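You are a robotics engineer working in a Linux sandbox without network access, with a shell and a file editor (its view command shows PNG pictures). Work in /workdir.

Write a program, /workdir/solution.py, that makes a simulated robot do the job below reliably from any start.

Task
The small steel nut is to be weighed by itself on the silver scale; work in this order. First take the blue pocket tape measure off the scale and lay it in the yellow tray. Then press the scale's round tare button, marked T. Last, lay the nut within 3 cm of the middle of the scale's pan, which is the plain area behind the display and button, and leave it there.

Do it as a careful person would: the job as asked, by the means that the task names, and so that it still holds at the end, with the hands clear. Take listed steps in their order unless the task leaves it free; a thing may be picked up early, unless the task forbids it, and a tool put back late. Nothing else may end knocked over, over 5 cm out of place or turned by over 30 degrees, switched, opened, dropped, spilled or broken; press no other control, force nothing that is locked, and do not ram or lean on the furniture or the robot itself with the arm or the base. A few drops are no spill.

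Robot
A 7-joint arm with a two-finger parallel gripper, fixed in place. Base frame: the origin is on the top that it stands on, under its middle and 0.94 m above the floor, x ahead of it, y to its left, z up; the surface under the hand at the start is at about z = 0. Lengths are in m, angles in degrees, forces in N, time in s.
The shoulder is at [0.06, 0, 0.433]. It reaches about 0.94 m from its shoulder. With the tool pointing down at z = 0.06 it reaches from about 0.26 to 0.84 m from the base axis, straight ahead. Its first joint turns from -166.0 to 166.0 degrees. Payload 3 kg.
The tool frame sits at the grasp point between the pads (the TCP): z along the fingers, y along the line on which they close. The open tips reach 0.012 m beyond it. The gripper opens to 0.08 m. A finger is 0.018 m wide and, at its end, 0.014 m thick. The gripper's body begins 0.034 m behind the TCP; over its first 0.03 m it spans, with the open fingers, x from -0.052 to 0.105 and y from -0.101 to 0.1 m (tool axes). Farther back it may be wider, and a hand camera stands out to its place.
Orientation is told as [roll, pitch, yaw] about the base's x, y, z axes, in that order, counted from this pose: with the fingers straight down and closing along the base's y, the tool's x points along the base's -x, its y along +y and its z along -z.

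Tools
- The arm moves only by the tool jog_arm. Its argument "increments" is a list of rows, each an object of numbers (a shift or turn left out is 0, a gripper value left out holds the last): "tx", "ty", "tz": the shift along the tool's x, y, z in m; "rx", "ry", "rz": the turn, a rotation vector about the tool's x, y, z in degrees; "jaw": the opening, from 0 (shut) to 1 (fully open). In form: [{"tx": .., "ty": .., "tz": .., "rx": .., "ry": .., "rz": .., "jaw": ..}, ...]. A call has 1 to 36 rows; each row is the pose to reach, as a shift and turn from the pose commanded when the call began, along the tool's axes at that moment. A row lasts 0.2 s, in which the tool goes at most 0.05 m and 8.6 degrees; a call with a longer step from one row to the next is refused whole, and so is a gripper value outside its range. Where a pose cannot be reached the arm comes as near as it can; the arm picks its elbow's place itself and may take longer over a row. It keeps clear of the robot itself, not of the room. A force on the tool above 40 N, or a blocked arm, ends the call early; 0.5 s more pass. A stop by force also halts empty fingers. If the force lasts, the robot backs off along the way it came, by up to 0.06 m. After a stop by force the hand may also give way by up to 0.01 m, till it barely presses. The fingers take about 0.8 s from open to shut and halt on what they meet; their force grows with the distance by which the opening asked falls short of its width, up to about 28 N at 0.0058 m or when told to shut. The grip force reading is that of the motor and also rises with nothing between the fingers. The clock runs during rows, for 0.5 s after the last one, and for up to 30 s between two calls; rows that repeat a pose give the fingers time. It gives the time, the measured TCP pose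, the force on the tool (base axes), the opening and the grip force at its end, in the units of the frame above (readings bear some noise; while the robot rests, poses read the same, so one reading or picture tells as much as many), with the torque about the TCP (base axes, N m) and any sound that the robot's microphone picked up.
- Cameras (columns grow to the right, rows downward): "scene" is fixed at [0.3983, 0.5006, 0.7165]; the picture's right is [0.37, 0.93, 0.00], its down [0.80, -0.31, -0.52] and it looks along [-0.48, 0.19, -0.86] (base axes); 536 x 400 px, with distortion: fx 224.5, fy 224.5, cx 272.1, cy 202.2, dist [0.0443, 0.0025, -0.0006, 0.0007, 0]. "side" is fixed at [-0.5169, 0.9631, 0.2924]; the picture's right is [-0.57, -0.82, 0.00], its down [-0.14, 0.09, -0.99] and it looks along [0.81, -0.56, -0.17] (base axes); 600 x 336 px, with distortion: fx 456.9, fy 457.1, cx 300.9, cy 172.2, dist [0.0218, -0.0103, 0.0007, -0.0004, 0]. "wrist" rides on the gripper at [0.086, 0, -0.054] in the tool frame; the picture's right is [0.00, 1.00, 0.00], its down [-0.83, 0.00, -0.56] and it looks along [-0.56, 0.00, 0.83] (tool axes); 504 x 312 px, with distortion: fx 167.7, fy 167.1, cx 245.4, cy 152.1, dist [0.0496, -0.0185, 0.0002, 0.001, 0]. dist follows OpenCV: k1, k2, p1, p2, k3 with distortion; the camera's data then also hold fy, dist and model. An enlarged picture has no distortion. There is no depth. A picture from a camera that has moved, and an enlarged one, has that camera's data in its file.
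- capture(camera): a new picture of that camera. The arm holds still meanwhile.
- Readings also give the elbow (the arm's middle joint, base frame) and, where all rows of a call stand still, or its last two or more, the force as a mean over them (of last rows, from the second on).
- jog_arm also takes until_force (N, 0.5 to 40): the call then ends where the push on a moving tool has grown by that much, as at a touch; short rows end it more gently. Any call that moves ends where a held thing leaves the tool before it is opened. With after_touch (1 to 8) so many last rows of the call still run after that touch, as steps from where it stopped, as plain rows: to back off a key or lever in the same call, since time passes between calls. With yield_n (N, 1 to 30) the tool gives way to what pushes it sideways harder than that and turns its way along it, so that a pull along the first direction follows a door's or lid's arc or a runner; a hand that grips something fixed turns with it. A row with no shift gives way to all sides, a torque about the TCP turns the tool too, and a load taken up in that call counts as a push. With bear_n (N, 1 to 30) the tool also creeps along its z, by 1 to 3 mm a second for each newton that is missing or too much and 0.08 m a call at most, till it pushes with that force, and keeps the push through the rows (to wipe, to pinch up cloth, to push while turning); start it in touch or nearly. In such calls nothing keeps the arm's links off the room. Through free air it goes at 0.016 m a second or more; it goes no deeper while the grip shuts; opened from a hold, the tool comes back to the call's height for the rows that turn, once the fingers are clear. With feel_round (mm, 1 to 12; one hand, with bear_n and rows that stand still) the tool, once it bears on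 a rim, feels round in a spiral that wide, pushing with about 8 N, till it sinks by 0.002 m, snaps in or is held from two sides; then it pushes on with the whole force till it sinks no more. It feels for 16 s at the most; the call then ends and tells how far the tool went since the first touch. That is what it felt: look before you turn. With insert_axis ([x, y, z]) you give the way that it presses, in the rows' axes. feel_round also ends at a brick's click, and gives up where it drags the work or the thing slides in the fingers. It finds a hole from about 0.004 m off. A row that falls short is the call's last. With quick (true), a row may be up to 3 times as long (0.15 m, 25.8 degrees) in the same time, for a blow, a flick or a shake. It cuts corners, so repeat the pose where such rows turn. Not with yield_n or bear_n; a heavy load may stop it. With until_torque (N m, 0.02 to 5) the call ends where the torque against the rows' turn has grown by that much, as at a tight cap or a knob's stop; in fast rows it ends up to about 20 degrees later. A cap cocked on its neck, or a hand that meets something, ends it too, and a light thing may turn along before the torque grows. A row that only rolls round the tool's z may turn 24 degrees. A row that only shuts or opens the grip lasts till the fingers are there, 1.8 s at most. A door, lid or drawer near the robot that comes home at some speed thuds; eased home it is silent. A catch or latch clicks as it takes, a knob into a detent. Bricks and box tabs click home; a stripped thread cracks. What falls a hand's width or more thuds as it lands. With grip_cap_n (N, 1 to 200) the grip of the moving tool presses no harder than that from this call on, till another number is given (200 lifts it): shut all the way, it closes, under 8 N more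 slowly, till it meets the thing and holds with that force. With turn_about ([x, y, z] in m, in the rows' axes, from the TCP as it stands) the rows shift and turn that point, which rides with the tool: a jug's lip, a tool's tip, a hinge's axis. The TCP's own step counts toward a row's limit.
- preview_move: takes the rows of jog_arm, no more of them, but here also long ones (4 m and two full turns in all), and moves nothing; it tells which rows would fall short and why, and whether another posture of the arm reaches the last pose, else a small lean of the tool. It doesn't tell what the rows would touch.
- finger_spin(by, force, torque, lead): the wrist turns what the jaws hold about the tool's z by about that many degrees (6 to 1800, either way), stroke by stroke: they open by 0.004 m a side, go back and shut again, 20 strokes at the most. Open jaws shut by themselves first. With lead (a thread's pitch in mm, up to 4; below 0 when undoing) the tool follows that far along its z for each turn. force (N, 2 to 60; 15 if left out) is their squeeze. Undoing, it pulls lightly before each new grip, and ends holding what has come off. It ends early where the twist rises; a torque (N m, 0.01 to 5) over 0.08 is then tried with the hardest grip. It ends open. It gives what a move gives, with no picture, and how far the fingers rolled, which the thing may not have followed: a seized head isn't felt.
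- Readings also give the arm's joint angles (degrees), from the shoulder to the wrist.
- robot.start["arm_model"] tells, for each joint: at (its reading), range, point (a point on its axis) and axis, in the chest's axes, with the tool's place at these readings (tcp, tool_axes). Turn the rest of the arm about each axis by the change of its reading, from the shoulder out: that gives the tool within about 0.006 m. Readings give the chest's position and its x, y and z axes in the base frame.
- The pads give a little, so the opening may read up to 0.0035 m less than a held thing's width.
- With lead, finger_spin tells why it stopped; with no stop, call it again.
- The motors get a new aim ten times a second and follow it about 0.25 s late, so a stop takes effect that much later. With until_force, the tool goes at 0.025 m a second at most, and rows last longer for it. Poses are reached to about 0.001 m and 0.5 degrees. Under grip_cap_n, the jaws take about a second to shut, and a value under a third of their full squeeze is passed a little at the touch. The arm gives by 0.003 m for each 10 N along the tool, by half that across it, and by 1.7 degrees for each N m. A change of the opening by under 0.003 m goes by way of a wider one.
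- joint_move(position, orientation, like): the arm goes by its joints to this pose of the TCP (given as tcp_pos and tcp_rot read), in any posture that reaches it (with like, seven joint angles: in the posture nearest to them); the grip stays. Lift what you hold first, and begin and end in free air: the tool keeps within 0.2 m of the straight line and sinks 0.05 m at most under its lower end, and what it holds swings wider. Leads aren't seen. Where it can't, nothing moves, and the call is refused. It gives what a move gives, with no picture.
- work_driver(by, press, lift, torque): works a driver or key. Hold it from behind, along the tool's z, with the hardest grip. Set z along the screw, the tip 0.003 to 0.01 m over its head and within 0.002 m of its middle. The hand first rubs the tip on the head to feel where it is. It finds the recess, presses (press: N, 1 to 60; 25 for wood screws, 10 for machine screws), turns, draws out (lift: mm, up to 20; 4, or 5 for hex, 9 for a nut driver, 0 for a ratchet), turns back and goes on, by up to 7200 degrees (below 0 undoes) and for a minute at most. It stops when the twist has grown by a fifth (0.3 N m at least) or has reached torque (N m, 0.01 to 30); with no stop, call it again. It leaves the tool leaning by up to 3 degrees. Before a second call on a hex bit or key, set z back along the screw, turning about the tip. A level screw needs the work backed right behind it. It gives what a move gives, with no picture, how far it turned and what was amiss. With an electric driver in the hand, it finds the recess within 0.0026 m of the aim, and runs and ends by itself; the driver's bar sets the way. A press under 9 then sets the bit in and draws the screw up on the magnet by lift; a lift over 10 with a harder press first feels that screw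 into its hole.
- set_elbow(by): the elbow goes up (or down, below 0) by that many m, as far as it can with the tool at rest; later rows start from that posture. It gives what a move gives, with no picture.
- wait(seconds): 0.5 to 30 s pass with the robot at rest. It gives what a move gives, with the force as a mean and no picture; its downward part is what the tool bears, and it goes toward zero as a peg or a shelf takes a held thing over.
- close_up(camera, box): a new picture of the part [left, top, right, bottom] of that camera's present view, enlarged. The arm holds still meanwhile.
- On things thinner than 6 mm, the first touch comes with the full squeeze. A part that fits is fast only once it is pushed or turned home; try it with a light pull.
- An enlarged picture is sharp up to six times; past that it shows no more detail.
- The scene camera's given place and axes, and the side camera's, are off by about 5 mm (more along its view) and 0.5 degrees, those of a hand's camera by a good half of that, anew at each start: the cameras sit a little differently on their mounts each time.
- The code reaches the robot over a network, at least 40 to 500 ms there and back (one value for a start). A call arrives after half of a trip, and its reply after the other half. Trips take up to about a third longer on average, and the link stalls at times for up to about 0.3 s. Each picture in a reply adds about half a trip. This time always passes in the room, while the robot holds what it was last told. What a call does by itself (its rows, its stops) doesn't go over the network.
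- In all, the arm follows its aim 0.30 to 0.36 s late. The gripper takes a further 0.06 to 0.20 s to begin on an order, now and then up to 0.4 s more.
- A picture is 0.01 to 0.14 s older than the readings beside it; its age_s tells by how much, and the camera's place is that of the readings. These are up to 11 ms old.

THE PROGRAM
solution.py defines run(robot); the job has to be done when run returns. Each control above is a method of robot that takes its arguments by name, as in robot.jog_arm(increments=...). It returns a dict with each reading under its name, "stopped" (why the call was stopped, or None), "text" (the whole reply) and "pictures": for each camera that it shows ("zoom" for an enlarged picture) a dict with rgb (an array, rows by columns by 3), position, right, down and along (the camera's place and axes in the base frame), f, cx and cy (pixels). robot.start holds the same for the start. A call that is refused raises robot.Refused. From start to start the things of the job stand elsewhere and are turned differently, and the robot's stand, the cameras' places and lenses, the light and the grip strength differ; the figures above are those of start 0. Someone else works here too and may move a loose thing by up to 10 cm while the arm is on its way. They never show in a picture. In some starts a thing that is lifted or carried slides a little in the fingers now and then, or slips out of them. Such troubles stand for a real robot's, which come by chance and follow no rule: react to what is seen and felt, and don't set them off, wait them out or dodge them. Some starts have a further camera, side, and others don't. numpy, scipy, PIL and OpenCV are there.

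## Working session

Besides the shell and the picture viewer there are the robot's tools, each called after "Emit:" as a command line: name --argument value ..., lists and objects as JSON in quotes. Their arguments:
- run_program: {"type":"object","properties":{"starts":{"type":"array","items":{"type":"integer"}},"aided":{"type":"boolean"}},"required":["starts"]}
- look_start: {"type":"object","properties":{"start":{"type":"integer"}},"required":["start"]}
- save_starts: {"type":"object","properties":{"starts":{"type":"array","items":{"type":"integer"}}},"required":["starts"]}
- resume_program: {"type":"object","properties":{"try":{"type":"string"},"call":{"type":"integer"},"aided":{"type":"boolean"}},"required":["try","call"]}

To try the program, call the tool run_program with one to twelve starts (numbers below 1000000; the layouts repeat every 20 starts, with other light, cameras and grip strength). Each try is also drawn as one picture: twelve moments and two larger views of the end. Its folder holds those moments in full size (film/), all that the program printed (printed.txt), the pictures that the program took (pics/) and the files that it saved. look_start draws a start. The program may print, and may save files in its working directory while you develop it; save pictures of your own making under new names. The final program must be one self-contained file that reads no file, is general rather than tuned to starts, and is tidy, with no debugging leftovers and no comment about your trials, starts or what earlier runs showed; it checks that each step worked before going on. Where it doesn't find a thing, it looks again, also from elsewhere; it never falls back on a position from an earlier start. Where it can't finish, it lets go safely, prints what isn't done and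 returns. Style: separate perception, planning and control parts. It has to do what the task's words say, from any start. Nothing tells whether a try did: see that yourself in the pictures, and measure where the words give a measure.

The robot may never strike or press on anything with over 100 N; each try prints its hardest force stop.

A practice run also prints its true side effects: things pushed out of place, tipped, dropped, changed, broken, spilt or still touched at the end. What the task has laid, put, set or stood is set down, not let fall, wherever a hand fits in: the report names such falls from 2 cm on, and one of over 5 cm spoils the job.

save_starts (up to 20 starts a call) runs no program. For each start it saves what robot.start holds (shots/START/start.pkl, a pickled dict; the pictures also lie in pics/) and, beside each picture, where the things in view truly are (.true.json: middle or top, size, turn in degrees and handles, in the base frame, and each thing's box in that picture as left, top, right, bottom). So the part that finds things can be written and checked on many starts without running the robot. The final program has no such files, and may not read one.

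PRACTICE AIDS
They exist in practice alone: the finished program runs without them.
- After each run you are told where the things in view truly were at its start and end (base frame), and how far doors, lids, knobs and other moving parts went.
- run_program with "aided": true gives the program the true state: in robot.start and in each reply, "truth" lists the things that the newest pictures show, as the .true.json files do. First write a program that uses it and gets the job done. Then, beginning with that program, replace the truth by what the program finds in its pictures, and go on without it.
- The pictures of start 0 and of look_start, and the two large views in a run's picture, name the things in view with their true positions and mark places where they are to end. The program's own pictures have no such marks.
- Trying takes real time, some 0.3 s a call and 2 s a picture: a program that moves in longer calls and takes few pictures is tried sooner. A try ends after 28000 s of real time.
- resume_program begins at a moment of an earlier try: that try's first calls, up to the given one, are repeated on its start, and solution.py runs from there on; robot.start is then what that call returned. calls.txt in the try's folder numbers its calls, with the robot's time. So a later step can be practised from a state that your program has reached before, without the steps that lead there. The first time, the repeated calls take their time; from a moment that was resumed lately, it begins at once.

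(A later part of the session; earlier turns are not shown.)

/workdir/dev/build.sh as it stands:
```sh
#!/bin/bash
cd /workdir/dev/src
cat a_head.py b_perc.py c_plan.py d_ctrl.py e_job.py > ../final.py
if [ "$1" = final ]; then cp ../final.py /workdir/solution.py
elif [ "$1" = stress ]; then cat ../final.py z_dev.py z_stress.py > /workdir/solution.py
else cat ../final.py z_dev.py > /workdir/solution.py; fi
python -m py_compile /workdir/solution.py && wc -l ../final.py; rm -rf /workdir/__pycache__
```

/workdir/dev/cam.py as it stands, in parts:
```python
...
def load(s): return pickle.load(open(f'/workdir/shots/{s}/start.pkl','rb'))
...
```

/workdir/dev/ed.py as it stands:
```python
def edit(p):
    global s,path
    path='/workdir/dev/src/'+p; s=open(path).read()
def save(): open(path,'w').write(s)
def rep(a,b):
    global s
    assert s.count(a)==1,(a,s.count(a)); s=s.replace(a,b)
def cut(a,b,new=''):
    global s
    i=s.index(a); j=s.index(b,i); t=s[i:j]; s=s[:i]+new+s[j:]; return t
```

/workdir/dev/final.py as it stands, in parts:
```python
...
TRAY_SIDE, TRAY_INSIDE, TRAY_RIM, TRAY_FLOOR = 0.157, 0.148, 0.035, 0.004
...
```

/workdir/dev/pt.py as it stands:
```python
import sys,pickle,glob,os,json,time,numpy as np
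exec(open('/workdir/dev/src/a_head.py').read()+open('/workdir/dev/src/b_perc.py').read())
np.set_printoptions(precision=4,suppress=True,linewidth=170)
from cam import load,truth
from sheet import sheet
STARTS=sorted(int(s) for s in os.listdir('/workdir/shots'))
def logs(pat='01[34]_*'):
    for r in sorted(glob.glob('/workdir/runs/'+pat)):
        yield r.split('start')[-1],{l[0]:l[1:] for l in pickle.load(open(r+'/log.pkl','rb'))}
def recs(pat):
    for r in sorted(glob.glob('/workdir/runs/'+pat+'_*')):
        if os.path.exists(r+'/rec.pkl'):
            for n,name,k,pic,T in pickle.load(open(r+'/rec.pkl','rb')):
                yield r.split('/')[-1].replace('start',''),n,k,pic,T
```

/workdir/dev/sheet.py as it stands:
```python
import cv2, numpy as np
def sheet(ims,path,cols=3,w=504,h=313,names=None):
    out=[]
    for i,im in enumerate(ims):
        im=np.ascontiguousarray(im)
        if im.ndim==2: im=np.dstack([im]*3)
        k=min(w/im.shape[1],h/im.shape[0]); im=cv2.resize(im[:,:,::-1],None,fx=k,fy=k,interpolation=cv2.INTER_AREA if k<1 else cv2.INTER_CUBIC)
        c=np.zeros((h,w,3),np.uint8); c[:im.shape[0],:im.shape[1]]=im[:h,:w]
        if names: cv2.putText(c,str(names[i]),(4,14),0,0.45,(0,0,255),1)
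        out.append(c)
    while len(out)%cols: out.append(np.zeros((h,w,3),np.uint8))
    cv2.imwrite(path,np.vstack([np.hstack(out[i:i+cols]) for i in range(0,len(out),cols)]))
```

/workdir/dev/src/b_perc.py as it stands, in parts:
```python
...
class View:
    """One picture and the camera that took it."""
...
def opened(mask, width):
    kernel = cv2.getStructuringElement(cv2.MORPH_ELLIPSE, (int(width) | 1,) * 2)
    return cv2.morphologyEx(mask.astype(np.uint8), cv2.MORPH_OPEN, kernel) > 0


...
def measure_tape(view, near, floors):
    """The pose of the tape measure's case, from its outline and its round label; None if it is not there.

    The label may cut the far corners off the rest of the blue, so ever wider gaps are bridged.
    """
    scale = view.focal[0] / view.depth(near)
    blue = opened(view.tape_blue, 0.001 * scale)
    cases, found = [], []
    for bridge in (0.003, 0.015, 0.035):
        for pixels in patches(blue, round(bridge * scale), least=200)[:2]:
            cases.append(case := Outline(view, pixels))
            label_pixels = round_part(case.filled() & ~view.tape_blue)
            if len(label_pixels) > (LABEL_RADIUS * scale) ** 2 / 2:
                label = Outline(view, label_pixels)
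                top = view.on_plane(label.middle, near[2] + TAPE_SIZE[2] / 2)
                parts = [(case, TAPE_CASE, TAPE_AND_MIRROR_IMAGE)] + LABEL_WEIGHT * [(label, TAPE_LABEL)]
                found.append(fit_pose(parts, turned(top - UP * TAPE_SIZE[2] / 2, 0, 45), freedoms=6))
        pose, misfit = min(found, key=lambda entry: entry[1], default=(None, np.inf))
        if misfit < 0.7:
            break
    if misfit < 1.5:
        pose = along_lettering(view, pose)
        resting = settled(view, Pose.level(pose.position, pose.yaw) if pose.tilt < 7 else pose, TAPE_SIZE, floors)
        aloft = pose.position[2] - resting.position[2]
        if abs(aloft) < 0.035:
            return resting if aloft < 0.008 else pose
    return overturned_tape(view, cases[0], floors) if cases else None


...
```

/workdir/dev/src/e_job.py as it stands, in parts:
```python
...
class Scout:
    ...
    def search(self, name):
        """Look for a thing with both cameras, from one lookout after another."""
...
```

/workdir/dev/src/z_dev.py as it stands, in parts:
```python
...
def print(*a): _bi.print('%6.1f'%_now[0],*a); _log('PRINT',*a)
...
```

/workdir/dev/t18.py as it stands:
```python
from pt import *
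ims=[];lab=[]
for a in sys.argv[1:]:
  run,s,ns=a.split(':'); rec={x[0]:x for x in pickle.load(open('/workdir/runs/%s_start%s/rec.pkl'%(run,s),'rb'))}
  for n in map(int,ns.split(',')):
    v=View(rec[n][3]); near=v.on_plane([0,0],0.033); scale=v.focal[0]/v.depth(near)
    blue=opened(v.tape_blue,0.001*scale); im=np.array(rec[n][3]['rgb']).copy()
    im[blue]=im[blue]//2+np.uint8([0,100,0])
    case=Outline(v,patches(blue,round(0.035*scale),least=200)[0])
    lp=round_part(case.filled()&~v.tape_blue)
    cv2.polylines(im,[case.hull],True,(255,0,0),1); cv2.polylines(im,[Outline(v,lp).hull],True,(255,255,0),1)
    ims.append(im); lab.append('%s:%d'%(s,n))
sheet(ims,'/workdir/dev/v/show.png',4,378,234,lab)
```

```bash
cd /workdir; sed -n '/slipped/,$p' runs/022_start177/log.txt | grep -v "measure_scale\|measure_tray" | cut -c1-150 | head -100
```

```text
  53.4 PRINT Trying again to lay the tape measure in the tray: the tape measure slipped out of the fingers.
  54.7 41 jog_arm 3 {}  [0.1742, 0.4, 0.1242] [0.0, -0.1, 45.3] F [-0.03, -0.29, 0.38] gap 0.0002   
  56.5 42 jog_arm 1 {} {'jaw': 1.0} [0.1742, 0.4001, 0.1241] [0.0, -0.1, 45.3] F [-0.19, 0.0, -0.02] gap 0.0802   
  57.5 43 jog_arm 1 {} {'jaw': 1.0} [0.1742, 0.4001, 0.1241] [0.0, -0.1, 45.3] F [-0.37, -0.09, 0.08] gap 0.0802   
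  59.8 44 jog_arm 8 {}  [0.1779, 0.3993, 0.1219] [-0.2, 0.0, 73.6] F [0.08, -0.03, 0.08] gap 0.0802   
  59.8 45 close_up {'camera': 'wrist', 'box': [154, 83, 348, 203]}
  59.8       measure_tape None
  59.8 46 capture {'camera': 'wrist'}
  59.8 47 close_up {'camera': 'wrist', 'box': [151, 88, 342, 206]}
  59.8       measure_tape None
  65.1 48 jog_arm 12 {}  [0.175, 0.3997, 0.123] [0.2, 0.0, 134.0] F [0.06, 0.04, -0.02] gap 0.0802   
  65.1 49 close_up {'camera': 'wrist', 'box': [150, 83, 343, 202]}
  65.1       measure_tape None
  65.1 50 capture {'camera': 'wrist'}
  65.1 51 close_up {'camera': 'wrist', 'box': [148, 85, 340, 203]}
  65.1       measure_tape None
  71.7 52 jog_arm 20 {}  [0.1749, 0.401, 0.1218] [0.4, 0.1, 13.9] F [-0.05, -0.02, -0.12] gap 0.0802   
  71.7 53 close_up {'camera': 'wrist', 'box': [149, 83, 343, 203]}
  71.7       measure_tape None
  71.7 54 capture {'camera': 'wrist'}
  71.7 55 close_up {'camera': 'wrist', 'box': [148, 92, 336, 209]}
  71.7       measure_tape None
  78.9 56 jog_arm 22 {}  [0.1759, 0.3989, 0.1239] [-0.1, 0.3, 162.4] F [0.25, -0.03, -0.46] gap 0.0802   
  81.1 57 jog_arm 7 {}  [0.1756, 0.4, 0.1225] [0.4, -0.3, -165.7] F [-0.06, 0.14, -0.08] gap 0.0802   
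  81.1 58 close_up {'camera': 'wrist', 'box': [150, 83, 344, 202]}
  81.1       measure_tape [0.1801 0.3982 0.0525] yaw 44.5 tilt 0.3 err [-3.   2.7  1.5] -0.5 truetilt 0
  82.9 59 jog_arm 3 {}  [0.18, 0.3992, 0.1222] [0.0, 0.3, -166.8] F [0.47, -0.09, 0.01] gap 0.0802   
  82.9 60 close_up {'camera': 'wrist', 'box': [142, 88, 356, 221]}
  82.9       measure_tape [0.1801 0.3981 0.0523] yaw 44.8 tilt 0.5 err [-2.9  2.8  1.3] -0.2 truetilt 0
  82.9 61 capture {'camera': 'wrist'}
  82.9 62 preview_move every row is in reach
  89.3 63 jog_arm 23 {}  [0.1795, 0.3988, 0.1217] [0.4, 0.0, 44.8] F [-0.04, 0.08, -0.06] gap 0.0802   
  89.3 64 close_up {'camera': 'wrist', 'box': [139, 88, 354, 220]}
  89.3       measure_tape None
  89.3 65 capture {'camera': 'wrist'}
  89.3 66 close_up {'camera': 'wrist', 'box': [150, 88, 342, 206]}
  89.3       measure_tape None
  94.4 67 jog_arm 12 {}  [0.1796, 0.3981, 0.122] [-0.1, 0.3, 104.8] F [-0.08, 0.35, 0.03] gap 0.0802   
  94.4 68 close_up {'camera': 'wrist', 'box': [140, 88, 355, 220]}
  94.4       measure_tape None
  94.4 69 capture {'camera': 'wrist'}
  94.4 70 close_up {'camera': 'wrist', 'box': [155, 90, 345, 207]}
  94.4       measure_tape None
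 100.6 71 jog_arm 19 {}  [0.1804, 0.3972, 0.1215] [0.1, 0.4, -15.2] F [0.09, -0.04, -0.09] gap 0.0802   
 100.6 72 close_up {'camera': 'wrist', 'box': [141, 88, 356, 221]}
 100.6       measure_tape None
 100.6 73 capture {'camera': 'wrist'}
 100.6 74 close_up {'camera': 'wrist', 'box': [151, 88, 342, 206]}
 100.6       measure_tape None
 107.4 75 jog_arm 22 {}  [0.1807, 0.3986, 0.1259] [-0.2, 0.4, 133.7] F [0.06, 0.01, 0.09] gap 0.0802   
 109.6 76 jog_arm 7 {}  [0.1803, 0.3982, 0.1214] [0.1, -0.1, 164.8] F [0.01, 0.11, -0.11] gap 0.0802   
 109.6 77 close_up {'camera': 'wrist', 'box': [140, 88, 355, 221]}
 109.6       measure_tape [0.1803 0.3973 0.0524] yaw 42.6 tilt 0.4 err [-2.5  3.5  1.4] -2.4 truetilt 0
 114.8 78 jog_arm 20 {}  [0.1788, 0.3967, 0.0907] [0.2, -0.1, 44.7] F [-0.01, -0.03, -0.06] gap 0.0802   
 114.8 79 close_up {'camera': 'wrist', 'box': [119, 100, 376, 259]}
 114.8       measure_tape None
 116.7 80 jog_arm 3 {}  [0.1819, 0.3963, 0.122] [-0.1, 0.1, 44.8] F [0.32, -0.49, 0.33] gap 0.0802   
 116.7 81 close_up {'camera': 'wrist', 'box': [143, 87, 357, 220]}
 116.7       measure_tape None
 116.7 82 capture {'camera': 'wrist'}
 116.7 83 close_up {'camera': 'wrist', 'box': [156, 88, 347, 206]}
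 116.7       measure_tape None
 121.6 84 jog_arm 12 {}  [0.1798, 0.3985, 0.1241] [0.0, 0.2, 104.7] F [-0.09, -0.21, 0.07] gap 0.0802   
 121.6 85 close_up {'camera': 'wrist', 'box': [141, 86, 354, 218]}
 121.6       measure_tape None
 121.6 86 capture {'camera': 'wrist'}
 121.6 87 close_up {'camera': 'wrist', 'box': [157, 89, 345, 205]}
 121.6       measure_tape None
 127.6 88 jog_arm 19 {}  [0.1804, 0.3964, 0.1208] [0.3, 0.1, -14.9] F [-0.45, 0.06, -0.21] gap 0.0802   
 127.6 89 close_up {'camera': 'wrist', 'box': [140, 88, 356, 221]}
 127.6       measure_tape None
 127.6 90 capture {'camera': 'wrist'}
 127.6 91 close_up {'camera': 'wrist', 'box': [151, 88, 343, 207]}
 127.6       measure_tape None
 134.2 92 jog_arm 22 {}  [0.1796, 0.398, 0.1253] [0.1, 0.3, 133.5] F [0.26, 0.05, 0.04] gap 0.0802   
 136.4 93 jog_arm 7 {}  [0.1804, 0.3978, 0.1213] [0.0, -0.1, 164.7] F [0.18, 0.07, -0.05] gap 0.0802   
 136.4 94 close_up {'camera': 'wrist', 'box': [141, 88, 356, 221]}
 136.4       measure_tape [0.1803 0.3975 0.0524] yaw 42.4 tilt 0.5 err [-2.7  3.4  1.4] -2.6 truetilt 0
 141.5 95 jog_arm 20 {}  [0.1815, 0.3955, 0.0915] [0.3, 0.0, 45.0] F [-0.13, 0.09, 0.08] gap 0.0802   
 146.5 96 jog_arm 21 {'until_force': 5}  [0.1775, 0.3986, 0.0558] [-0.4, -0.1, 45.0] F [0.13, -0.28, 0.34] gap 0.0802   
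 148.5 97 jog_arm 1 {} {'jaw': 0.0} [0.1775, 0.3986, 0.0558] [-0.4, -0.1, 45.0] F [0.12, 0.08, 0.22] gap 0.0651   
 148.5 98 capture {'camera': 'scene'}
 148.5 99 preview_move every row is in reach
 148.5 100 preview_move every row is in reach
 152.0 101 jog_arm 10 {}  [0.1258, 0.3387, 0.0632] [-0.4, -0.1, 45.0] F [-0.21, -0.31, -0.92] gap 0.0651   
 152.0 102 capture {'camera': 'wrist'}
 152.0 103 preview_move every row is in reach
 154.1 104 jog_arm 4 {}  [0.1236, 0.3331, 0.0649] [-0.4, -0.1, 45.0] F [-0.01, -0.06, -1.21] gap 0.0651   
 154.1 105 capture {'camera': 'wrist'}
 159.2 106 jog_arm 32 {'until_force': 3}  [0.1246, 0.3327, 0.0247] [-0.4, 0.0, 45.0] F [-0.5, 0.0, -0.2] gap 0.0651 stopped in row 21: the force on th
 160.3 107 jog_arm 1 {} {'jaw': 0.95} [0.1247, 0.3327, 0.0246] [-0.4, 0.0, 45.0] F [-0.01, -0.35, 0.03] gap 0.0757   
 162.7 108 jog_arm 8 {}  [0.1228, 0.334, 0.1252] [-0.4, 0.0, 45.0] F [0.27, -0.3, 0.24] gap 0.0757   
 163.9 109 jog_arm 1 {} {'jaw': 1.0} [0.1228, 0.334, 0.1252] [-0.4, 0.0, 45.0] F [-0.08, 0.0, 0.07] gap 0.0801   
 166.4 110 jog_arm 9 {}  [0.1283, 0.3314, 0.1218] [0.0, 0.0, 78.4] F [-0.02, 0.26, 0.07] gap 0.0801   
 166.4 111 close_up {'camera': 'wrist', 'box': [158, 80, 340, 193]}
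 166.4       measure_tape [0.1253 0.3311 0.019 ] yaw 46.6 tilt 0.0 err [-1.   2.3 -1. ] 1.6 truetilt 0
 166.4 112 capture {'camera': 'wrist'}
 170.7 113 jog_arm 14 {}  [0.274, 0.6893, 0.1268] [0.3, -0.3, 72.8] F [0.21, 0.8, -0.02] gap 0.0801   
 170.7 114 close_up {'camera': 'wrist', 'box': [157, 78, 336, 189]}
 170.7 115 preview_move every row is in reach
```

```bash
cd /workdir/dev; python t18.py 022:177:45,49,53,58 022:182:43,47,51,56 021:182:52,58,115,131
```

```text
(no output)
```

View /workdir/dev/v/show.png

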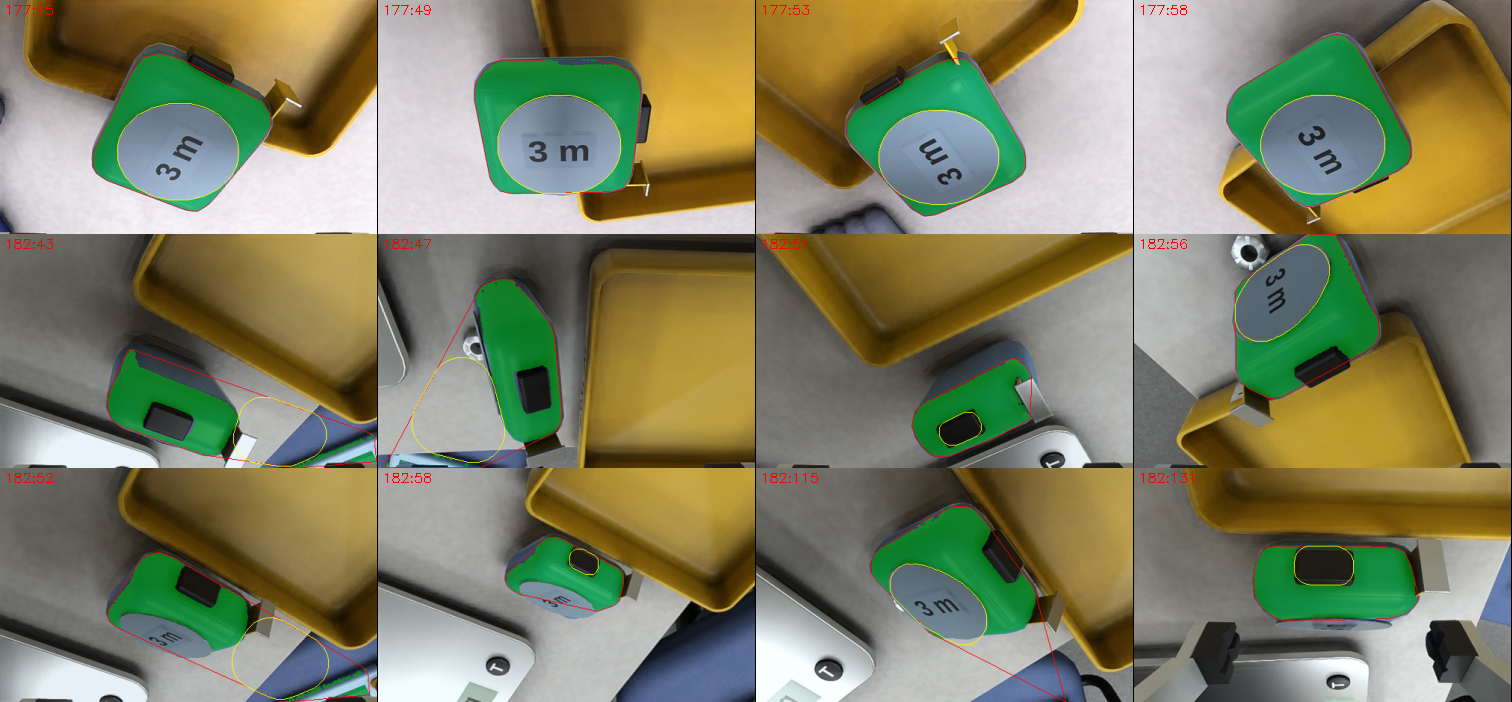

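```bash
cd /workdir/dev; cat > e33.py <<'EOF'
exec(open('ed.py').read())
edit('b_perc.py')
rep("        if abs(aloft) < 0.035:\n","        if abs(aloft) < TRAY_RIM + 0.008:\n")
save()
EOF
python e33.py && ./build.sh stress; timeout 560 python t19.py 020 021 022
```

```text
1301 ../final.py
('020_start174', 0) 0 1
('021_start177', 90) 4 6
('021_start179', 90) 5 7
('021_start180', 23) 4 5
('021_start182', 33) 18 30
('021_start183', 25) 4 5
('022_start177', 0) 16 16
('022_start179', 90) 9 9
('022_start180', 23) 4 5
('022_start182', 71) 6 34
```

Emit:
run_program --starts '[179,182,185,186,187,188,189,190]' --aided true

```text
start 179: the program ran to its end; ended at 203 s after 119 calls; force stops 0; side effects: none; picture: runs/023_start179/film.png
truly, at the start (base frame, m): pocket tape measure middle [0.717, 0.193, 0.034], turned 180.0 degrees; yellow to test tray top [0.318, 0.289, 0.002], turned 11.0 degrees; parts scale tare button middle [0.665, 0.296, 0.019], slid to -0.0 (shut 0.0, open 0.002); nut middle [0.58, 0.3, 0.004], turned 180.0 degrees; parts scale pan top [0.72, 0.192, 0.018], turned 180.0 degrees; yellow tray middle [0.318, 0.289, 0.018], turned 11.0 degrees
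truly, at the end (base frame, m): pocket tape measure middle [0.533, 0.298, 0.039], turned 33.0 degrees; yellow to test tray top [0.318, 0.289, 0.002], turned 11.0 degrees; parts scale tare button middle [0.665, 0.296, 0.019], slid to -0.0 (shut 0.0, open 0.002); nut middle [0.58, 0.3, 0.004], turned 180.0 degrees; parts scale pan top [0.72, 0.192, 0.018], turned 180.0 degrees; parts scale middle [0.72, 0.21, 0.009], turned 180.0 degrees; yellow tray middle [0.318, 0.289, 0.018], turned 11.0 degrees; work glove middle [0.572, 0.036, 0.011]
truly, parts that move: parts scale tare button slides from 0 (shut) to 2 (open) mm: -0 at the start, -0 to -0 on the way, -0 at the end; laptop lid turns from 0 (shut) to 125 (open) degrees: 96 at the start, 96 to 96 on the way, 96 at the end
  57.2 Trying again to lay the tape measure in the tray: the tape measure slipped out of the fingers.
 198.7 Stopped: too many attempts. Not done: lay the tape measure in the tray; press the tare button; lay the nut on the middle of the pan; check that the tape measure is still in the tray.
 202.9 calls 119 pics 37 previews 3 real 251 cpu 14

start 182: the program ran to its end; ended at 236 s after 132 calls; force stops 0; side effects: none; picture: runs/023_start182/film.png
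truly, at the start (base frame, m): pocket tape measure middle [0.441, 0.643, 0.034], turned -135.0 degrees; yellow to test tray top [0.156, 0.557, 0.002], turned 130.0 degrees; parts scale tare button middle [0.331, 0.68, 0.019], slid to -0.0 (shut 0.0, open 0.002); nut middle [0.269, 0.622, 0.004], turned -135.0 degrees; parts scale pan top [0.444, 0.645, 0.018], turned -135.0 degrees; yellow tray middle [0.156, 0.557, 0.018], turned 130.0 degrees; work glove middle [0.449, 0.43, 0.011]; parts scale middle [0.431, 0.658, 0.009], turned -135.0 degrees
truly, at the end (base frame, m): pocket tape measure middle [0.267, 0.608, 0.039], turned 72.0 degrees; yellow to test tray top [0.156, 0.556, 0.002], turned 130.0 degrees; parts scale tare button middle [0.331, 0.68, 0.019], slid to -0.0 (shut 0.0, open 0.002); nut middle [0.291, 0.654, 0.004], turned -168.0 degrees; parts scale pan top [0.444, 0.645, 0.018], turned -135.0 degrees; yellow tray middle [0.156, 0.556, 0.018], turned 130.0 degrees; parts scale middle [0.431, 0.658, 0.009], turned -135.0 degrees; work glove middle [0.449, 0.43, 0.011]; pull-out desk tray middle [0.432, 0.572, -0.099], slid to 0.0 (shut 0.0, open 0.25)
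truly, parts that move: parts scale tare button slides from 0 (shut) to 2 (open) mm: -0 at the start, -0 to -0 on the way, -0 at the end; pull-out desk tray slides from 0 (shut) to 250 (open) mm: 0 at the start, 0 to 0 on the way, 0 at the end; laptop lid turns from 0 (shut) to 125 (open) degrees: 96 at the start, 96 to 96 on the way, 96 at the end
  58.1 Trying again to lay the tape measure in the tray: the tape measure slipped out of the fingers.
 231.8 Stopped: too many attempts. Not done: lay the tape measure in the tray; press the tare button; lay the nut on the middle of the pan; check that the tape measure is still in the tray.
 236.2 calls 132 pics 47 previews 3 real 312 cpu 27

start 185: the program ran to its end; ended at 221 s after 140 calls; force stops 0; side effects: none; picture: runs/023_start185/film.png
truly, at the start (base frame, m): pocket tape measure middle [0.405, 0.608, 0.034], turned -135.0 degrees; yellow to test tray top [0.107, 0.419, 0.002], turned -23.0 degrees; parts scale tare button middle [0.296, 0.644, 0.019], slid to -0.0 (shut 0.0, open 0.002); nut middle [0.233, 0.587, 0.004], turned -135.0 degrees; parts scale pan top [0.408, 0.61, 0.018], turned -135.0 degrees; yellow tray middle [0.107, 0.419, 0.018], turned -23.0 degrees
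truly, at the end (base frame, m): pocket tape measure middle [0.107, 0.413, 0.02], turned -124.0 degrees; yellow to test tray top [0.106, 0.418, 0.002], turned -24.0 degrees; parts scale tare button middle [0.296, 0.644, 0.019], slid to -0.0 (shut 0.0, open 0.002); nut middle [0.405, 0.601, 0.022], turned -122.0 degrees; parts scale pan top [0.408, 0.61, 0.018], turned -135.0 degrees; yellow tray middle [0.106, 0.418, 0.018], turned -24.0 degrees; work glove middle [0.414, 0.395, 0.011]; parts scale middle [0.396, 0.623, 0.009], turned -135.0 degrees; paper towel roll middle [0.445, 0.169, 0.105], turned -135.0 degrees; pull-out desk tray middle [0.397, 0.537, -0.099], slid to 0.0 (shut 0.0, open 0.25)
truly, parts that move: parts scale tare button slides from 0 (shut) to 2 (open) mm: -0 at the start, -0 to 2 on the way, -0 at the end; pull-out desk tray slides from 0 (shut) to 250 (open) mm: 0 at the start, 0 to 0 on the way, 0 at the end; laptop lid turns from 0 (shut) to 125 (open) degrees: 96 at the start, 96 to 96 on the way, 96 at the end
  59.8 Trying again to lay the tape measure in the tray: the tape measure slipped out of the fingers.
 163.6 Trying again to lay the nut on the middle of the pan: the nut slipped out of the fingers.
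 213.9 Done: the tape measure is in the tray, the scale is tared, and the nut lies on its pan.
 221.0 calls 140 pics 46 previews 11 real 285 cpu 12

start 186: the program ran to its end; ended at 242 s after 165 calls; force stops 0; side effects: none; picture: runs/023_start186/film.png
truly, at the start (base frame, m): pocket tape measure middle [0.405, 0.679, 0.034], turned -135.0 degrees; yellow to test tray top [0.036, 0.459, 0.002], turned -21.0 degrees; parts scale tare button middle [0.296, 0.715, 0.019], slid to -0.0 (shut 0.0, open 0.002); nut middle [0.233, 0.658, 0.004], turned -135.0 degrees; parts scale pan top [0.408, 0.68, 0.018], turned -135.0 degrees; yellow tray middle [0.036, 0.459, 0.018], turned -21.0 degrees
truly, at the end (base frame, m): pocket tape measure middle [0.034, 0.453, 0.02], turned -120.0 degrees; yellow to test tray top [0.035, 0.457, 0.002], turned -22.0 degrees; parts scale tare button middle [0.296, 0.715, 0.019], slid to -0.0 (shut 0.0, open 0.002); nut middle [0.411, 0.68, 0.022], turned 3.0 degrees; parts scale pan top [0.408, 0.68, 0.018], turned -135.0 degrees; yellow tray middle [0.035, 0.457, 0.018], turned -22.0 degrees; work glove middle [0.414, 0.465, 0.011]
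truly, parts that move: parts scale tare button slides from 0 (shut) to 2 (open) mm: -0 at the start, -0 to 2 on the way, -0 at the end; pull-out desk tray slides from 0 (shut) to 250 (open) mm: 0 at the start, 0 to 0 on the way, 0 at the end; laptop lid turns from 0 (shut) to 125 (open) degrees: 96 at the start, 96 to 96 on the way, 96 at the end
  62.3 Trying again to lay the tape measure in the tray: the tape measure slipped out of the fingers.
  89.2 Trying again to lay the tape measure in the tray: the tape measure slipped out of the fingers.
 191.1 Trying again to lay the nut on the middle of the pan: the nut slipped out of the fingers.
 235.4 Done: the tape measure is in the tray, the scale is tared, and the nut lies on its pan.
 242.0 calls 165 pics 56 previews 15 real 322 cpu 15

start 187: the program ran to its end; ended at 200 s after 140 calls; force stops 0; side effects: none; picture: runs/023_start187/film.png
truly, at the start (base frame, m): pocket tape measure middle [0.335, 0.608, 0.034], turned -135.0 degrees; yellow to test tray top [-0.006, 0.352, 0.002], turned -34.0 degrees; parts scale tare button middle [0.225, 0.644, 0.019], slid to -0.0 (shut 0.0, open 0.002); nut middle [0.163, 0.587, 0.004], turned -135.0 degrees; parts scale pan top [0.338, 0.61, 0.018], turned -135.0 degrees; yellow tray middle [-0.006, 0.352, 0.018], turned -34.0 degrees; parts scale middle [0.325, 0.622, 0.009], turned -135.0 degrees; work glove middle [0.343, 0.395, 0.011]
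truly, at the end (base frame, m): pocket tape measure middle [0.018, 0.339, 0.037], turned -128.0 degrees; yellow to test tray top [-0.003, 0.351, 0.002], turned -34.0 degrees; parts scale tare button middle [0.225, 0.644, 0.019], slid to -0.0 (shut 0.0, open 0.002); nut middle [0.163, 0.587, 0.004], turned -135.0 degrees; parts scale pan top [0.338, 0.61, 0.018], turned -135.0 degrees; yellow tray middle [-0.003, 0.351, 0.018], turned -34.0 degrees; work glove middle [0.343, 0.395, 0.011]; paper towel roll middle [0.375, 0.169, 0.105], turned -135.0 degrees
truly, parts that move: parts scale tare button slides from 0 (shut) to 2 (open) mm: -0 at the start, -0 to -0 on the way, -0 at the end; laptop lid turns from 0 (shut) to 125 (open) degrees: 96 at the start, 96 to 96 on the way, 96 at the end
  59.5 Trying again to lay the tape measure in the tray: the tape measure slipped out of the fingers.
 194.0 Stopped: the tape measure cannot be measured. Not done: lay the tape measure in the tray; press the tare button; lay the nut on the middle of the pan; check that the tape measure is still in the tray.
 200.4 calls 140 pics 86 previews 4 real 315 cpu 33

start 188: the program ran to its end; ended at 263 s after 187 calls; force stops 0; side effects: none; picture: runs/023_start188/film.png
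truly, at the start (base frame, m): pocket tape measure middle [0.37, 0.714, 0.034], turned -135.0 degrees; yellow to test tray top [0.163, 0.348, 0.002], turned -114.0 degrees; parts scale tare button middle [0.261, 0.75, 0.019], slid to -0.0 (shut 0.0, open 0.002); nut middle [0.198, 0.693, 0.004], turned -135.0 degrees; parts scale pan top [0.373, 0.716, 0.018], turned -135.0 degrees; yellow tray middle [0.163, 0.348, 0.018], turned -114.0 degrees; work glove middle [0.378, 0.501, 0.011]; paper towel roll middle [0.41, 0.275, 0.105], turned -135.0 degrees
truly, at the end (base frame, m): pocket tape measure middle [0.163, 0.346, 0.02], turned 65.0 degrees; yellow to test tray top [0.163, 0.348, 0.002], turned -114.0 degrees; parts scale tare button middle [0.261, 0.75, 0.019], slid to -0.0 (shut 0.0, open 0.002); nut middle [0.373, 0.713, 0.022], turned 95.0 degrees; parts scale pan top [0.373, 0.716, 0.018], turned -135.0 degrees; yellow tray middle [0.163, 0.348, 0.018], turned -114.0 degrees; paper towel roll middle [0.41, 0.275, 0.105], turned -135.0 degrees; work glove middle [0.378, 0.501, 0.011]; laptop power supply middle [0.29, 0.092, 0.014], turned -135.0 degrees
truly, parts that move: parts scale tare button slides from 0 (shut) to 2 (open) mm: -0 at the start, -0 to 2 on the way, -0 at the end; laptop lid turns from 0 (shut) to 125 (open) degrees: 96 at the start, 96 to 96 on the way, 96 at the end
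 100.2 Trying again to lay the tape measure in the tray: the tape measure slipped out of the fingers.
 202.9 Trying again to lay the nut on the middle of the pan: the nut slipped out of the fingers.
 256.1 Done: the tape measure is in the tray, the scale is tared, and the nut lies on its pan.
 263.3 calls 187 pics 52 previews 43 real 364 cpu 16

start 189: the program ran to its end; ended at 226 s after 162 calls; force stops 0; side effects: none; picture: runs/023_start189/film.png
truly, at the start (base frame, m): pocket tape measure middle [0.405, 0.679, 0.034], turned -135.0 degrees; yellow to test tray top [0.115, 0.482, 0.002], turned 160.0 degrees; parts scale tare button middle [0.296, 0.715, 0.019], slid to -0.0 (shut 0.0, open 0.002); nut middle [0.233, 0.658, 0.004], turned -135.0 degrees; parts scale pan top [0.408, 0.68, 0.018], turned -135.0 degrees; yellow tray middle [0.115, 0.482, 0.018], turned 160.0 degrees
truly, at the end (base frame, m): pocket tape measure middle [0.154, 0.505, 0.032], turned -103.0 degrees; yellow to test tray top [0.116, 0.485, 0.002], turned 160.0 degrees; parts scale tare button middle [0.296, 0.715, 0.019], slid to -0.0 (shut 0.0, open 0.002); nut middle [0.233, 0.658, 0.004], turned -135.0 degrees; parts scale pan top [0.408, 0.68, 0.018], turned -135.0 degrees; yellow tray middle [0.116, 0.485, 0.018], turned 160.0 degrees; work glove middle [0.414, 0.465, 0.011]; parts scale middle [0.396, 0.693, 0.009], turned -135.0 degrees; pull-out desk tray middle [0.396, 0.608, -0.099], slid to 0.0 (shut 0.0, open 0.25); paper towel roll middle [0.445, 0.24, 0.105], turned -135.0 degrees
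truly, parts that move: parts scale tare button slides from 0 (shut) to 2 (open) mm: -0 at the start, -0 to -0 on the way, -0 at the end; pull-out desk tray slides from 0 (shut) to 250 (open) mm: 0 at the start, 0 to 0 on the way, 0 at the end; laptop lid turns from 0 (shut) to 125 (open) degrees: 96 at the start, 96 to 96 on the way, 96 at the end
  69.8 Trying again to lay the tape measure in the tray: the tape measure slipped out of the fingers.
  91.1 Trying again to lay the tape measure in the tray: the fingers met something on the way down.
 112.6 Trying again to lay the tape measure in the tray: the fingers met something on the way down.
 133.7 Trying again to lay the tape measure in the tray: the fingers met something on the way down.
 155.0 Trying again to lay the tape measure in the tray: the fingers met something on the way down.
 176.1 Trying again to lay the tape measure in the tray: the fingers met something on the way down.
 197.2 Trying again to lay the tape measure in the tray: the fingers met something on the way down.
 218.0 Trying again to lay the tape measure in the tray: the fingers met something on the way down.
 222.0 Stopped: too many attempts. Not done: lay the tape measure in the tray; press the tare button; lay the nut on the middle of the pan; check that the tape measure is still in the tray.
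 226.0 calls 162 pics 54 previews 22 real 298 cpu 21

start 190: the program ran to its end; ended at 324 s after 237 calls; force stops 0; side effects: none; picture: runs/023_start190/film.png
truly, at the start (base frame, m): pocket tape measure middle [0.405, 0.608, 0.034], turned -135.0 degrees; yellow to test tray top [0.019, 0.366, 0.002], turned -153.0 degrees; parts scale tare button middle [0.296, 0.644, 0.019], slid to -0.0 (shut 0.0, open 0.002); nut middle [0.233, 0.587, 0.004], turned -135.0 degrees; parts scale pan top [0.408, 0.61, 0.018], turned -135.0 degrees; yellow tray middle [0.019, 0.366, 0.018], turned -153.0 degrees
truly, at the end (base frame, m): pocket tape measure middle [0.013, 0.361, 0.02], turned -152.0 degrees; yellow to test tray top [0.019, 0.365, 0.002], turned -153.0 degrees; parts scale tare button middle [0.296, 0.644, 0.019], slid to -0.0 (shut 0.0, open 0.002); nut middle [0.264, 0.608, 0.008], turned -18.0 degrees; parts scale pan top [0.408, 0.61, 0.018], turned -135.0 degrees; work glove middle [0.414, 0.395, 0.011]; yellow tray middle [0.019, 0.365, 0.018], turned -153.0 degrees; paper towel roll middle [0.445, 0.169, 0.105], turned -135.0 degrees; parts scale middle [0.396, 0.623, 0.009], turned -135.0 degrees
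truly, parts that move: parts scale tare button slides from 0 (shut) to 2 (open) mm: -0 at the start, -0 to 2 on the way, -0 at the end; laptop lid turns from 0 (shut) to 125 (open) degrees: 96 at the start, 96 to 96 on the way, 96 at the end
  56.8 Trying again to lay the tape measure in the tray: the tape measure slipped out of the fingers.
 176.6 Trying again to lay the nut on the middle of the pan: the nut slipped out of the fingers.
 306.8 Stopped: the nut is nowhere to be seen. Not done: lay the nut on the middle of the pan; check that the tape measure is still in the tray.
 323.4 calls 237 pics 147 previews 11 real 550 cpu 82
```

```bash
cd /workdir; for s in 187 189; do echo == $s; sed -n '/slipped/,$p' runs/023_start$s/log.txt | grep -v "measure_scale\|measure_tray" | cut -c1-150 | head -48; done
```

```text
== 187
  59.5 PRINT Trying again to lay the tape measure in the tray: the tape measure slipped out of the fingers.
  60.8 47 jog_arm 3 {}  [0.0586, 0.3122, 0.1254] [0.2, 0.1, 45.1] F [0.31, 0.04, -0.15] gap 0.0   
  62.6 48 jog_arm 1 {} {'jaw': 1.0} [0.0586, 0.3123, 0.1253] [0.2, 0.1, 45.1] F [-0.13, 0.03, -0.09] gap 0.0793   
  63.5 49 jog_arm 1 {} {'jaw': 1.0} [0.0586, 0.3123, 0.1253] [0.2, 0.1, 45.1] F [-0.01, 0.07, 0.07] gap 0.0793   
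  66.3 50 jog_arm 10 {}  [0.0595, 0.312, 0.1221] [0.0, 0.0, 90.2] F [-0.09, 0.12, 0.04] gap 0.0793   
  66.3 51 close_up {'camera': 'wrist', 'box': [150, 84, 343, 204]}
  66.3       measure_tape None
  66.3 52 capture {'camera': 'wrist'}
  66.3 53 close_up {'camera': 'wrist', 'box': [200, 123, 370, 227]}
  66.3       measure_tape None
  70.8 54 jog_arm 12 {}  [0.0582, 0.3116, 0.1211] [-0.1, 0.2, 150.3] F [0.11, 0.42, -0.03] gap 0.0793   
  70.8 55 close_up {'camera': 'wrist', 'box': [148, 85, 342, 205]}
  70.8       measure_tape None
  70.8 56 capture {'camera': 'wrist'}
  70.8 57 close_up {'camera': 'wrist', 'box': [161, 142, 320, 240]}
  70.8       measure_tape None
  77.1 58 jog_arm 20 {}  [0.0586, 0.3122, 0.1221] [0.4, 0.0, 30.5] F [0.1, -0.18, -0.3] gap 0.0793   
  77.1 59 close_up {'camera': 'wrist', 'box': [148, 84, 341, 204]}
  77.1       measure_tape None
  77.1 60 capture {'camera': 'wrist'}
  77.1 61 close_up {'camera': 'wrist', 'box': [203, 76, 400, 198]}
  77.1       measure_tape None
  84.0 62 jog_arm 22 {}  [0.0586, 0.3121, 0.1255] [0.2, 0.2, 178.8] F [0.06, 0.08, -0.04] gap 0.0793   
  86.2 63 jog_arm 7 {}  [0.0584, 0.312, 0.1215] [-0.2, -0.1, -149.9] F [-0.15, -0.03, 0.13] gap 0.0793   
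  86.2 64 close_up {'camera': 'wrist', 'box': [149, 84, 343, 204]}
  86.2       measure_tape None
  86.2 65 capture {'camera': 'wrist'}
  86.2 66 close_up {'camera': 'wrist', 'box': [113, 114, 287, 222]}
  86.2       measure_tape None
  93.6 67 jog_arm 24 {}  [0.0581, 0.3601, 0.3599] [0.0, 0.2, 90.3] F [-0.03, 0.16, -0.23] gap 0.0793   
  93.6 68 capture {'camera': 'wrist'}
  93.6 69 close_up {'camera': 'wrist', 'box': [215, 179, 299, 231]}
  93.6       measure_tape None
  93.6 70 close_up {'camera': 'wrist', 'box': [225, 56, 315, 111]}
  93.6       measure_tape None
  93.6 71 capture {'camera': 'scene'}
  93.6 72 close_up {'camera': 'scene', 'box': [257, 142, 346, 209]}
  93.6       measure_tape None
 102.7 73 jog_arm 15 {}  [-0.0923, 0.3253, 0.3604] [0.3, 0.0, 175.1] F [-0.02, -0.22, 0.14] gap 0.0793   
 102.7 74 capture {'camera': 'wrist'}
 102.7 75 close_up {'camera': 'wrist', 'box': [175, 0, 286, 68]}
 102.7       measure_tape [0.0224 0.3414 0.0368] yaw 52.3 tilt 90.0 err [-4.6  1.9 -0.2] 0.3 truetilt 90
 108.1 76 jog_arm 19 {}  [0.0221, 0.3439, 0.1222] [0.0, -0.5, 96.5] F [0.3, 0.11, -0.43] gap 0.0793   
 108.1 77 close_up {'camera': 'wrist', 'box': [146, 82, 345, 205]}
 108.1       measure_tape None
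 108.1 78 capture {'camera': 'wrist'}
 108.1 79 close_up {'camera': 'wrist', 'box': [153, 92, 341, 208]}
 108.1       measure_tape None
== 189
  69.8 PRINT Trying again to lay the tape measure in the tray: the tape measure slipped out of the fingers.
  71.2 65 jog_arm 3 {}  [0.1618, 0.5272, 0.1251] [0.2, -8.0, 44.9] F [0.12, -0.31, 0.16] gap 0.0002   
  73.0 66 jog_arm 1 {} {'jaw': 1.0} [0.1617, 0.5273, 0.1251] [0.2, -8.0, 44.9] F [0.05, 0.08, 0.05] gap 0.0798   
  74.0 67 jog_arm 1 {} {'jaw': 1.0} [0.1617, 0.5273, 0.1251] [0.2, -8.0, 44.9] F [0.1, 0.08, 0.28] gap 0.0798   
  76.6 68 jog_arm 9 {}  [0.1666, 0.5339, 0.1219] [0.1, 0.0, 78.6] F [-0.39, 0.13, -0.42] gap 0.0798   
  76.6 69 close_up {'camera': 'wrist', 'box': [147, 81, 342, 202]}
  76.6       measure_tape [0.1562 0.5051 0.0338] yaw 77.2 tilt 30.2 err [-3.7  2.4  1.8] 0.2 truetilt 27
  78.9 70 jog_arm 5 {}  [0.1564, 0.504, 0.1235] [0.1, 0.0, 79.1] F [-0.21, 0.21, -0.04] gap 0.0798   
  78.9 71 close_up {'camera': 'wrist', 'box': [149, 82, 342, 202]}
  78.9       measure_tape [0.156  0.5055 0.0337] yaw 78.1 tilt 29.7 err [-4.1  2.2  1.7] 1.1 truetilt 27
  78.9 72 capture {'camera': 'wrist'}
  78.9 73 preview_move every row is in reach
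  84.1 74 jog_arm 16 {}  [0.1555, 0.5062, 0.1201] [0.0, 0.3, 168.2] F [0.17, 0.02, -0.17] gap 0.0798   
  84.1 75 close_up {'camera': 'wrist', 'box': [147, 81, 345, 203]}
  84.1       measure_tape [0.1561 0.5053 0.033 ] yaw 75.0 tilt 26.3 err [-3.9  2.3  1. ] -2.0 truetilt 27
  87.0 76 jog_arm 7 {}  [0.1643, 0.5036, 0.0723] [-0.2, -0.2, 168.2] F [-0.08, -0.1, -0.2] gap 0.0798   
  87.0 77 close_up {'camera': 'wrist', 'box': [120, 106, 370, 260]}
  87.0       measure_tape [0.1577 0.5054 0.0352] yaw 67.3 tilt 26.3 err [-4.4  3.8  3.2] -9.7 truetilt 27
  91.1 78 jog_arm 20 {'until_force': 5}  [0.1641, 0.5038, 0.0475] [0.0, 0.2, 168.2] F [0.1, 0.0, 0.7] gap 0.0798 stopped in row 13: the force on the t
  91.1 PRINT Trying again to lay the tape measure in the tray: the fingers met something on the way down.
  92.1 79 jog_arm 1 {} {'jaw': 1.0} [0.1641, 0.5038, 0.0476] [0.1, 0.2, 168.2] F [-0.19, 0.09, 0.32] gap 0.0798   
  94.1 80 jog_arm 6 {}  [0.1635, 0.504, 0.1247] [0.1, 0.2, 168.2] F [0.25, -0.22, 0.0] gap 0.0798   
  95.1 81 jog_arm 1 {} {'jaw': 1.0} [0.1635, 0.504, 0.1245] [0.1, 0.2, 168.2] F [-0.03, -0.12, 0.35] gap 0.0798   
  96.1 82 jog_arm 1 {} {'jaw': 1.0} [0.1635, 0.5041, 0.1246] [0.1, 0.2, 168.2] F [-0.14, 0.01, 0.16] gap 0.0798   
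 100.1 83 jog_arm 16 {}  [0.1558, 0.5044, 0.122] [0.2, 0.1, 79.2] F [-0.11, -0.24, 0.43] gap 0.0798   
 100.1 84 close_up {'camera': 'wrist', 'box': [148, 82, 342, 202]}
 100.1       measure_tape [0.1563 0.5058 0.0337] yaw 78.1 tilt 29.3 err [-3.5  2.6  1.7] 1.1 truetilt 27
 100.1 85 capture {'camera': 'wrist'}
 100.1 86 preview_move every row is in reach
 105.2 87 jog_arm 16 {}  [0.1565, 0.5061, 0.1226] [0.1, 0.1, 168.1] F [-0.2, 0.24, -0.19] gap 0.0798   
 105.2 88 close_up {'camera': 'wrist', 'box': [148, 81, 343, 202]}
 105.2       measure_tape [0.1564 0.5056 0.0328] yaw 75.2 tilt 26.4 err [-3.2  2.7  0.8] -1.8 truetilt 27
 108.2 89 jog_arm 7 {}  [0.1657, 0.5039, 0.0728] [0.1, 0.1, 168.1] F [0.06, 0.07, 0.02] gap 0.0798   
 108.2 90 close_up {'camera': 'wrist', 'box': [122, 107, 369, 260]}
 108.2       measure_tape [0.1577 0.5056 0.035 ] yaw 68.0 tilt 26.2 err [-3.6  4.   3. ] -9.0 truetilt 27
 112.6 91 jog_arm 21 {'until_force': 5}  [0.1638, 0.5049, 0.047] [-0.3, -0.3, 168.1] F [-0.2, 0.2, 0.2] gap 0.0798 stopped in row 14: the force on the
 112.6 PRINT Trying again to lay the tape measure in the tray: the fingers met something on the way down.
 113.6 92 jog_arm 1 {} {'jaw': 1.0} [0.163, 0.5039, 0.0473] [-0.2, -0.3, 168.1] F [0.13, 0.23, 0.67] gap 0.0798   
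 115.6 93 jog_arm 6 {}  [0.163, 0.5048, 0.1254] [-0.2, -0.3, 168.1] F [-0.08, -0.14, 0.23] gap 0.0798   
 116.6 94 jog_arm 1 {} {'jaw': 1.0} [0.163, 0.5049, 0.1253] [-0.2, -0.3, 168.1] F [0.14, -0.29, 0.34] gap 0.0798   
 117.6 95 jog_arm 1 {} {'jaw': 1.0} [0.163, 0.5049, 0.1253] [-0.2, -0.3, 168.1] F [0.13, 0.16, 0.15] gap 0.0798   
 121.6 96 jog_arm 16 {}  [0.1559, 0.5056, 0.1225] [-0.1, 0.1, 79.4] F [-0.11, 0.15, -0.13] gap 0.0798   
 121.6 97 close_up {'camera': 'wrist', 'box': [148, 81, 342, 201]}
 121.6       measure_tape [0.156  0.5061 0.0334] yaw 78.3 tilt 29.2 err [-3.7  2.2  1.4] 1.3 truetilt 27
 121.6 98 capture {'camera': 'wrist'}
 121.6 99 preview_move every row is in reach
 126.5 100 jog_arm 16 {}  [0.1557, 0.5055, 0.1206] [-0.1, 0.0, 168.0] F [-0.04, 0.15, -0.09] gap 0.0798   
 126.5 101 close_up {'camera': 'wrist', 'box': [146, 81, 343, 203]}
```

```bash
cd /workdir; python - <<'EOF'
import glob,re,numpy as np
for r in sorted(glob.glob('runs/01[6-9]_*')+glob.glob('runs/02[0-3]_*')):
    try: L=open(r+'/log.txt').read().split('\n')
    except: continue
    for i,l in enumerate(L):
        if 'PRINT' in l and 'slipped' in l:
            J=[x for x in L[:i] if 'jog_arm' in x or 'STRESS' in x]
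            if any('STRESS' in x for x in J[-5:]) and "'jaw': 0.0" in J[-1]: continue
            g=[x for x in J if "'jaw': 0.0" in x][-1]
            P=lambda x: np.array(eval(re.search(r'\[[-0-9., e]+\]',x).group(0)))
            print(r[5:],'tape' if 'tape' in l else 'nut','dist %.3f dz %.3f dt %.1f'%(np.linalg.norm((P(J[-1])-P(g))[:2]),P(J[-1])[2]-P(g)[2],float(J[-1].split()[0])-float(g.split()[0])),J[-1].split('gap')[1][:110])
EOF
```

```text
018_start1 tape dist 0.141 dz 0.034 dt 6.7  0.0001 stopped in row 15: the held thing left the tool; the commanded pose is now the measured one  
018_start1 nut dist 0.069 dz 0.028 dt 3.0  0.0001 stopped in row 11: the held thing left the tool; the commanded pose is now the measured one  
018_start14 tape dist 0.195 dz 0.025 dt 7.2  0.0 stopped in row 20: the held thing left the tool; the commanded pose is now the measured one  
018_start14 tape dist 0.173 dz 0.045 dt 6.8  0.0001 stopped in row 18: the held thing left the tool; the commanded pose is now the measured one  
018_start5 tape dist 0.001 dz 0.027 dt 2.2  0.0 stopped in row 5: the held thing left the tool; the commanded pose is now the measured one  
019_start161 nut dist 0.042 dz 0.030 dt 2.4  0.0 stopped in row 9: the held thing left the tool; the commanded pose is now the measured one  
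020_start169 tape dist 0.221 dz 0.050 dt 8.4  0.0001 stopped in row 8: the held thing left the tool; the commanded pose is now the measured one  
020_start169 tape dist 0.010 dz 0.045 dt 3.0  0.0001 stopped in row 7: the held thing left the tool; the commanded pose is now the measured one  
020_start175 tape dist 0.083 dz 0.028 dt 5.0  0.0 stopped in row 12: the held thing left the tool; the commanded pose is now the measured one  
021_start183 tape dist 0.123 dz 0.039 dt 4.8  0.0651   
022_start178 tape dist 0.043 dz 0.028 dt 3.9  0.0002 stopped in row 9: the held thing left the tool; the commanded pose is now the measured one  
022_start183 tape dist 0.072 dz 0.027 dt 3.5  0.0001 stopped in row 11: the held thing left the tool; the commanded pose is now the measured one  
023_start186 tape dist 0.052 dz 0.044 dt 4.1  0.0001 stopped in row 11: the held thing left the tool; the commanded pose is now the measured one  
```

```bash
cd /workdir/dev; cat > t20.py <<'EOF'
from pt import *
ims=[];lab=[]
for a in sys.argv[1:]:
  run,s,ns=a.split(':'); rec={x[0]:x for x in pickle.load(open('/workdir/runs/%s_start%s/rec.pkl'%(run,s),'rb'))}
  for n in map(int,ns.split(',')):
    v=View(rec[n][3]); im=np.array(rec[n][3]['rgb']).copy()
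    cs,_=cv2.findContours(opened(v.tape_blue,3).astype(np.uint8),cv2.RETR_LIST,cv2.CHAIN_APPROX_NONE); cv2.drawContours(im,cs,-1,(255,0,0),1)
    ims.append(im); lab.append('%s:%d'%(s,n))
sheet(ims,'/workdir/dev/v/show.png',4,378,234,lab)
EOF
python t20.py 023:187:51,53,55,57,59,61,64,66,69,75,77,72
```

```text
(no output)
```

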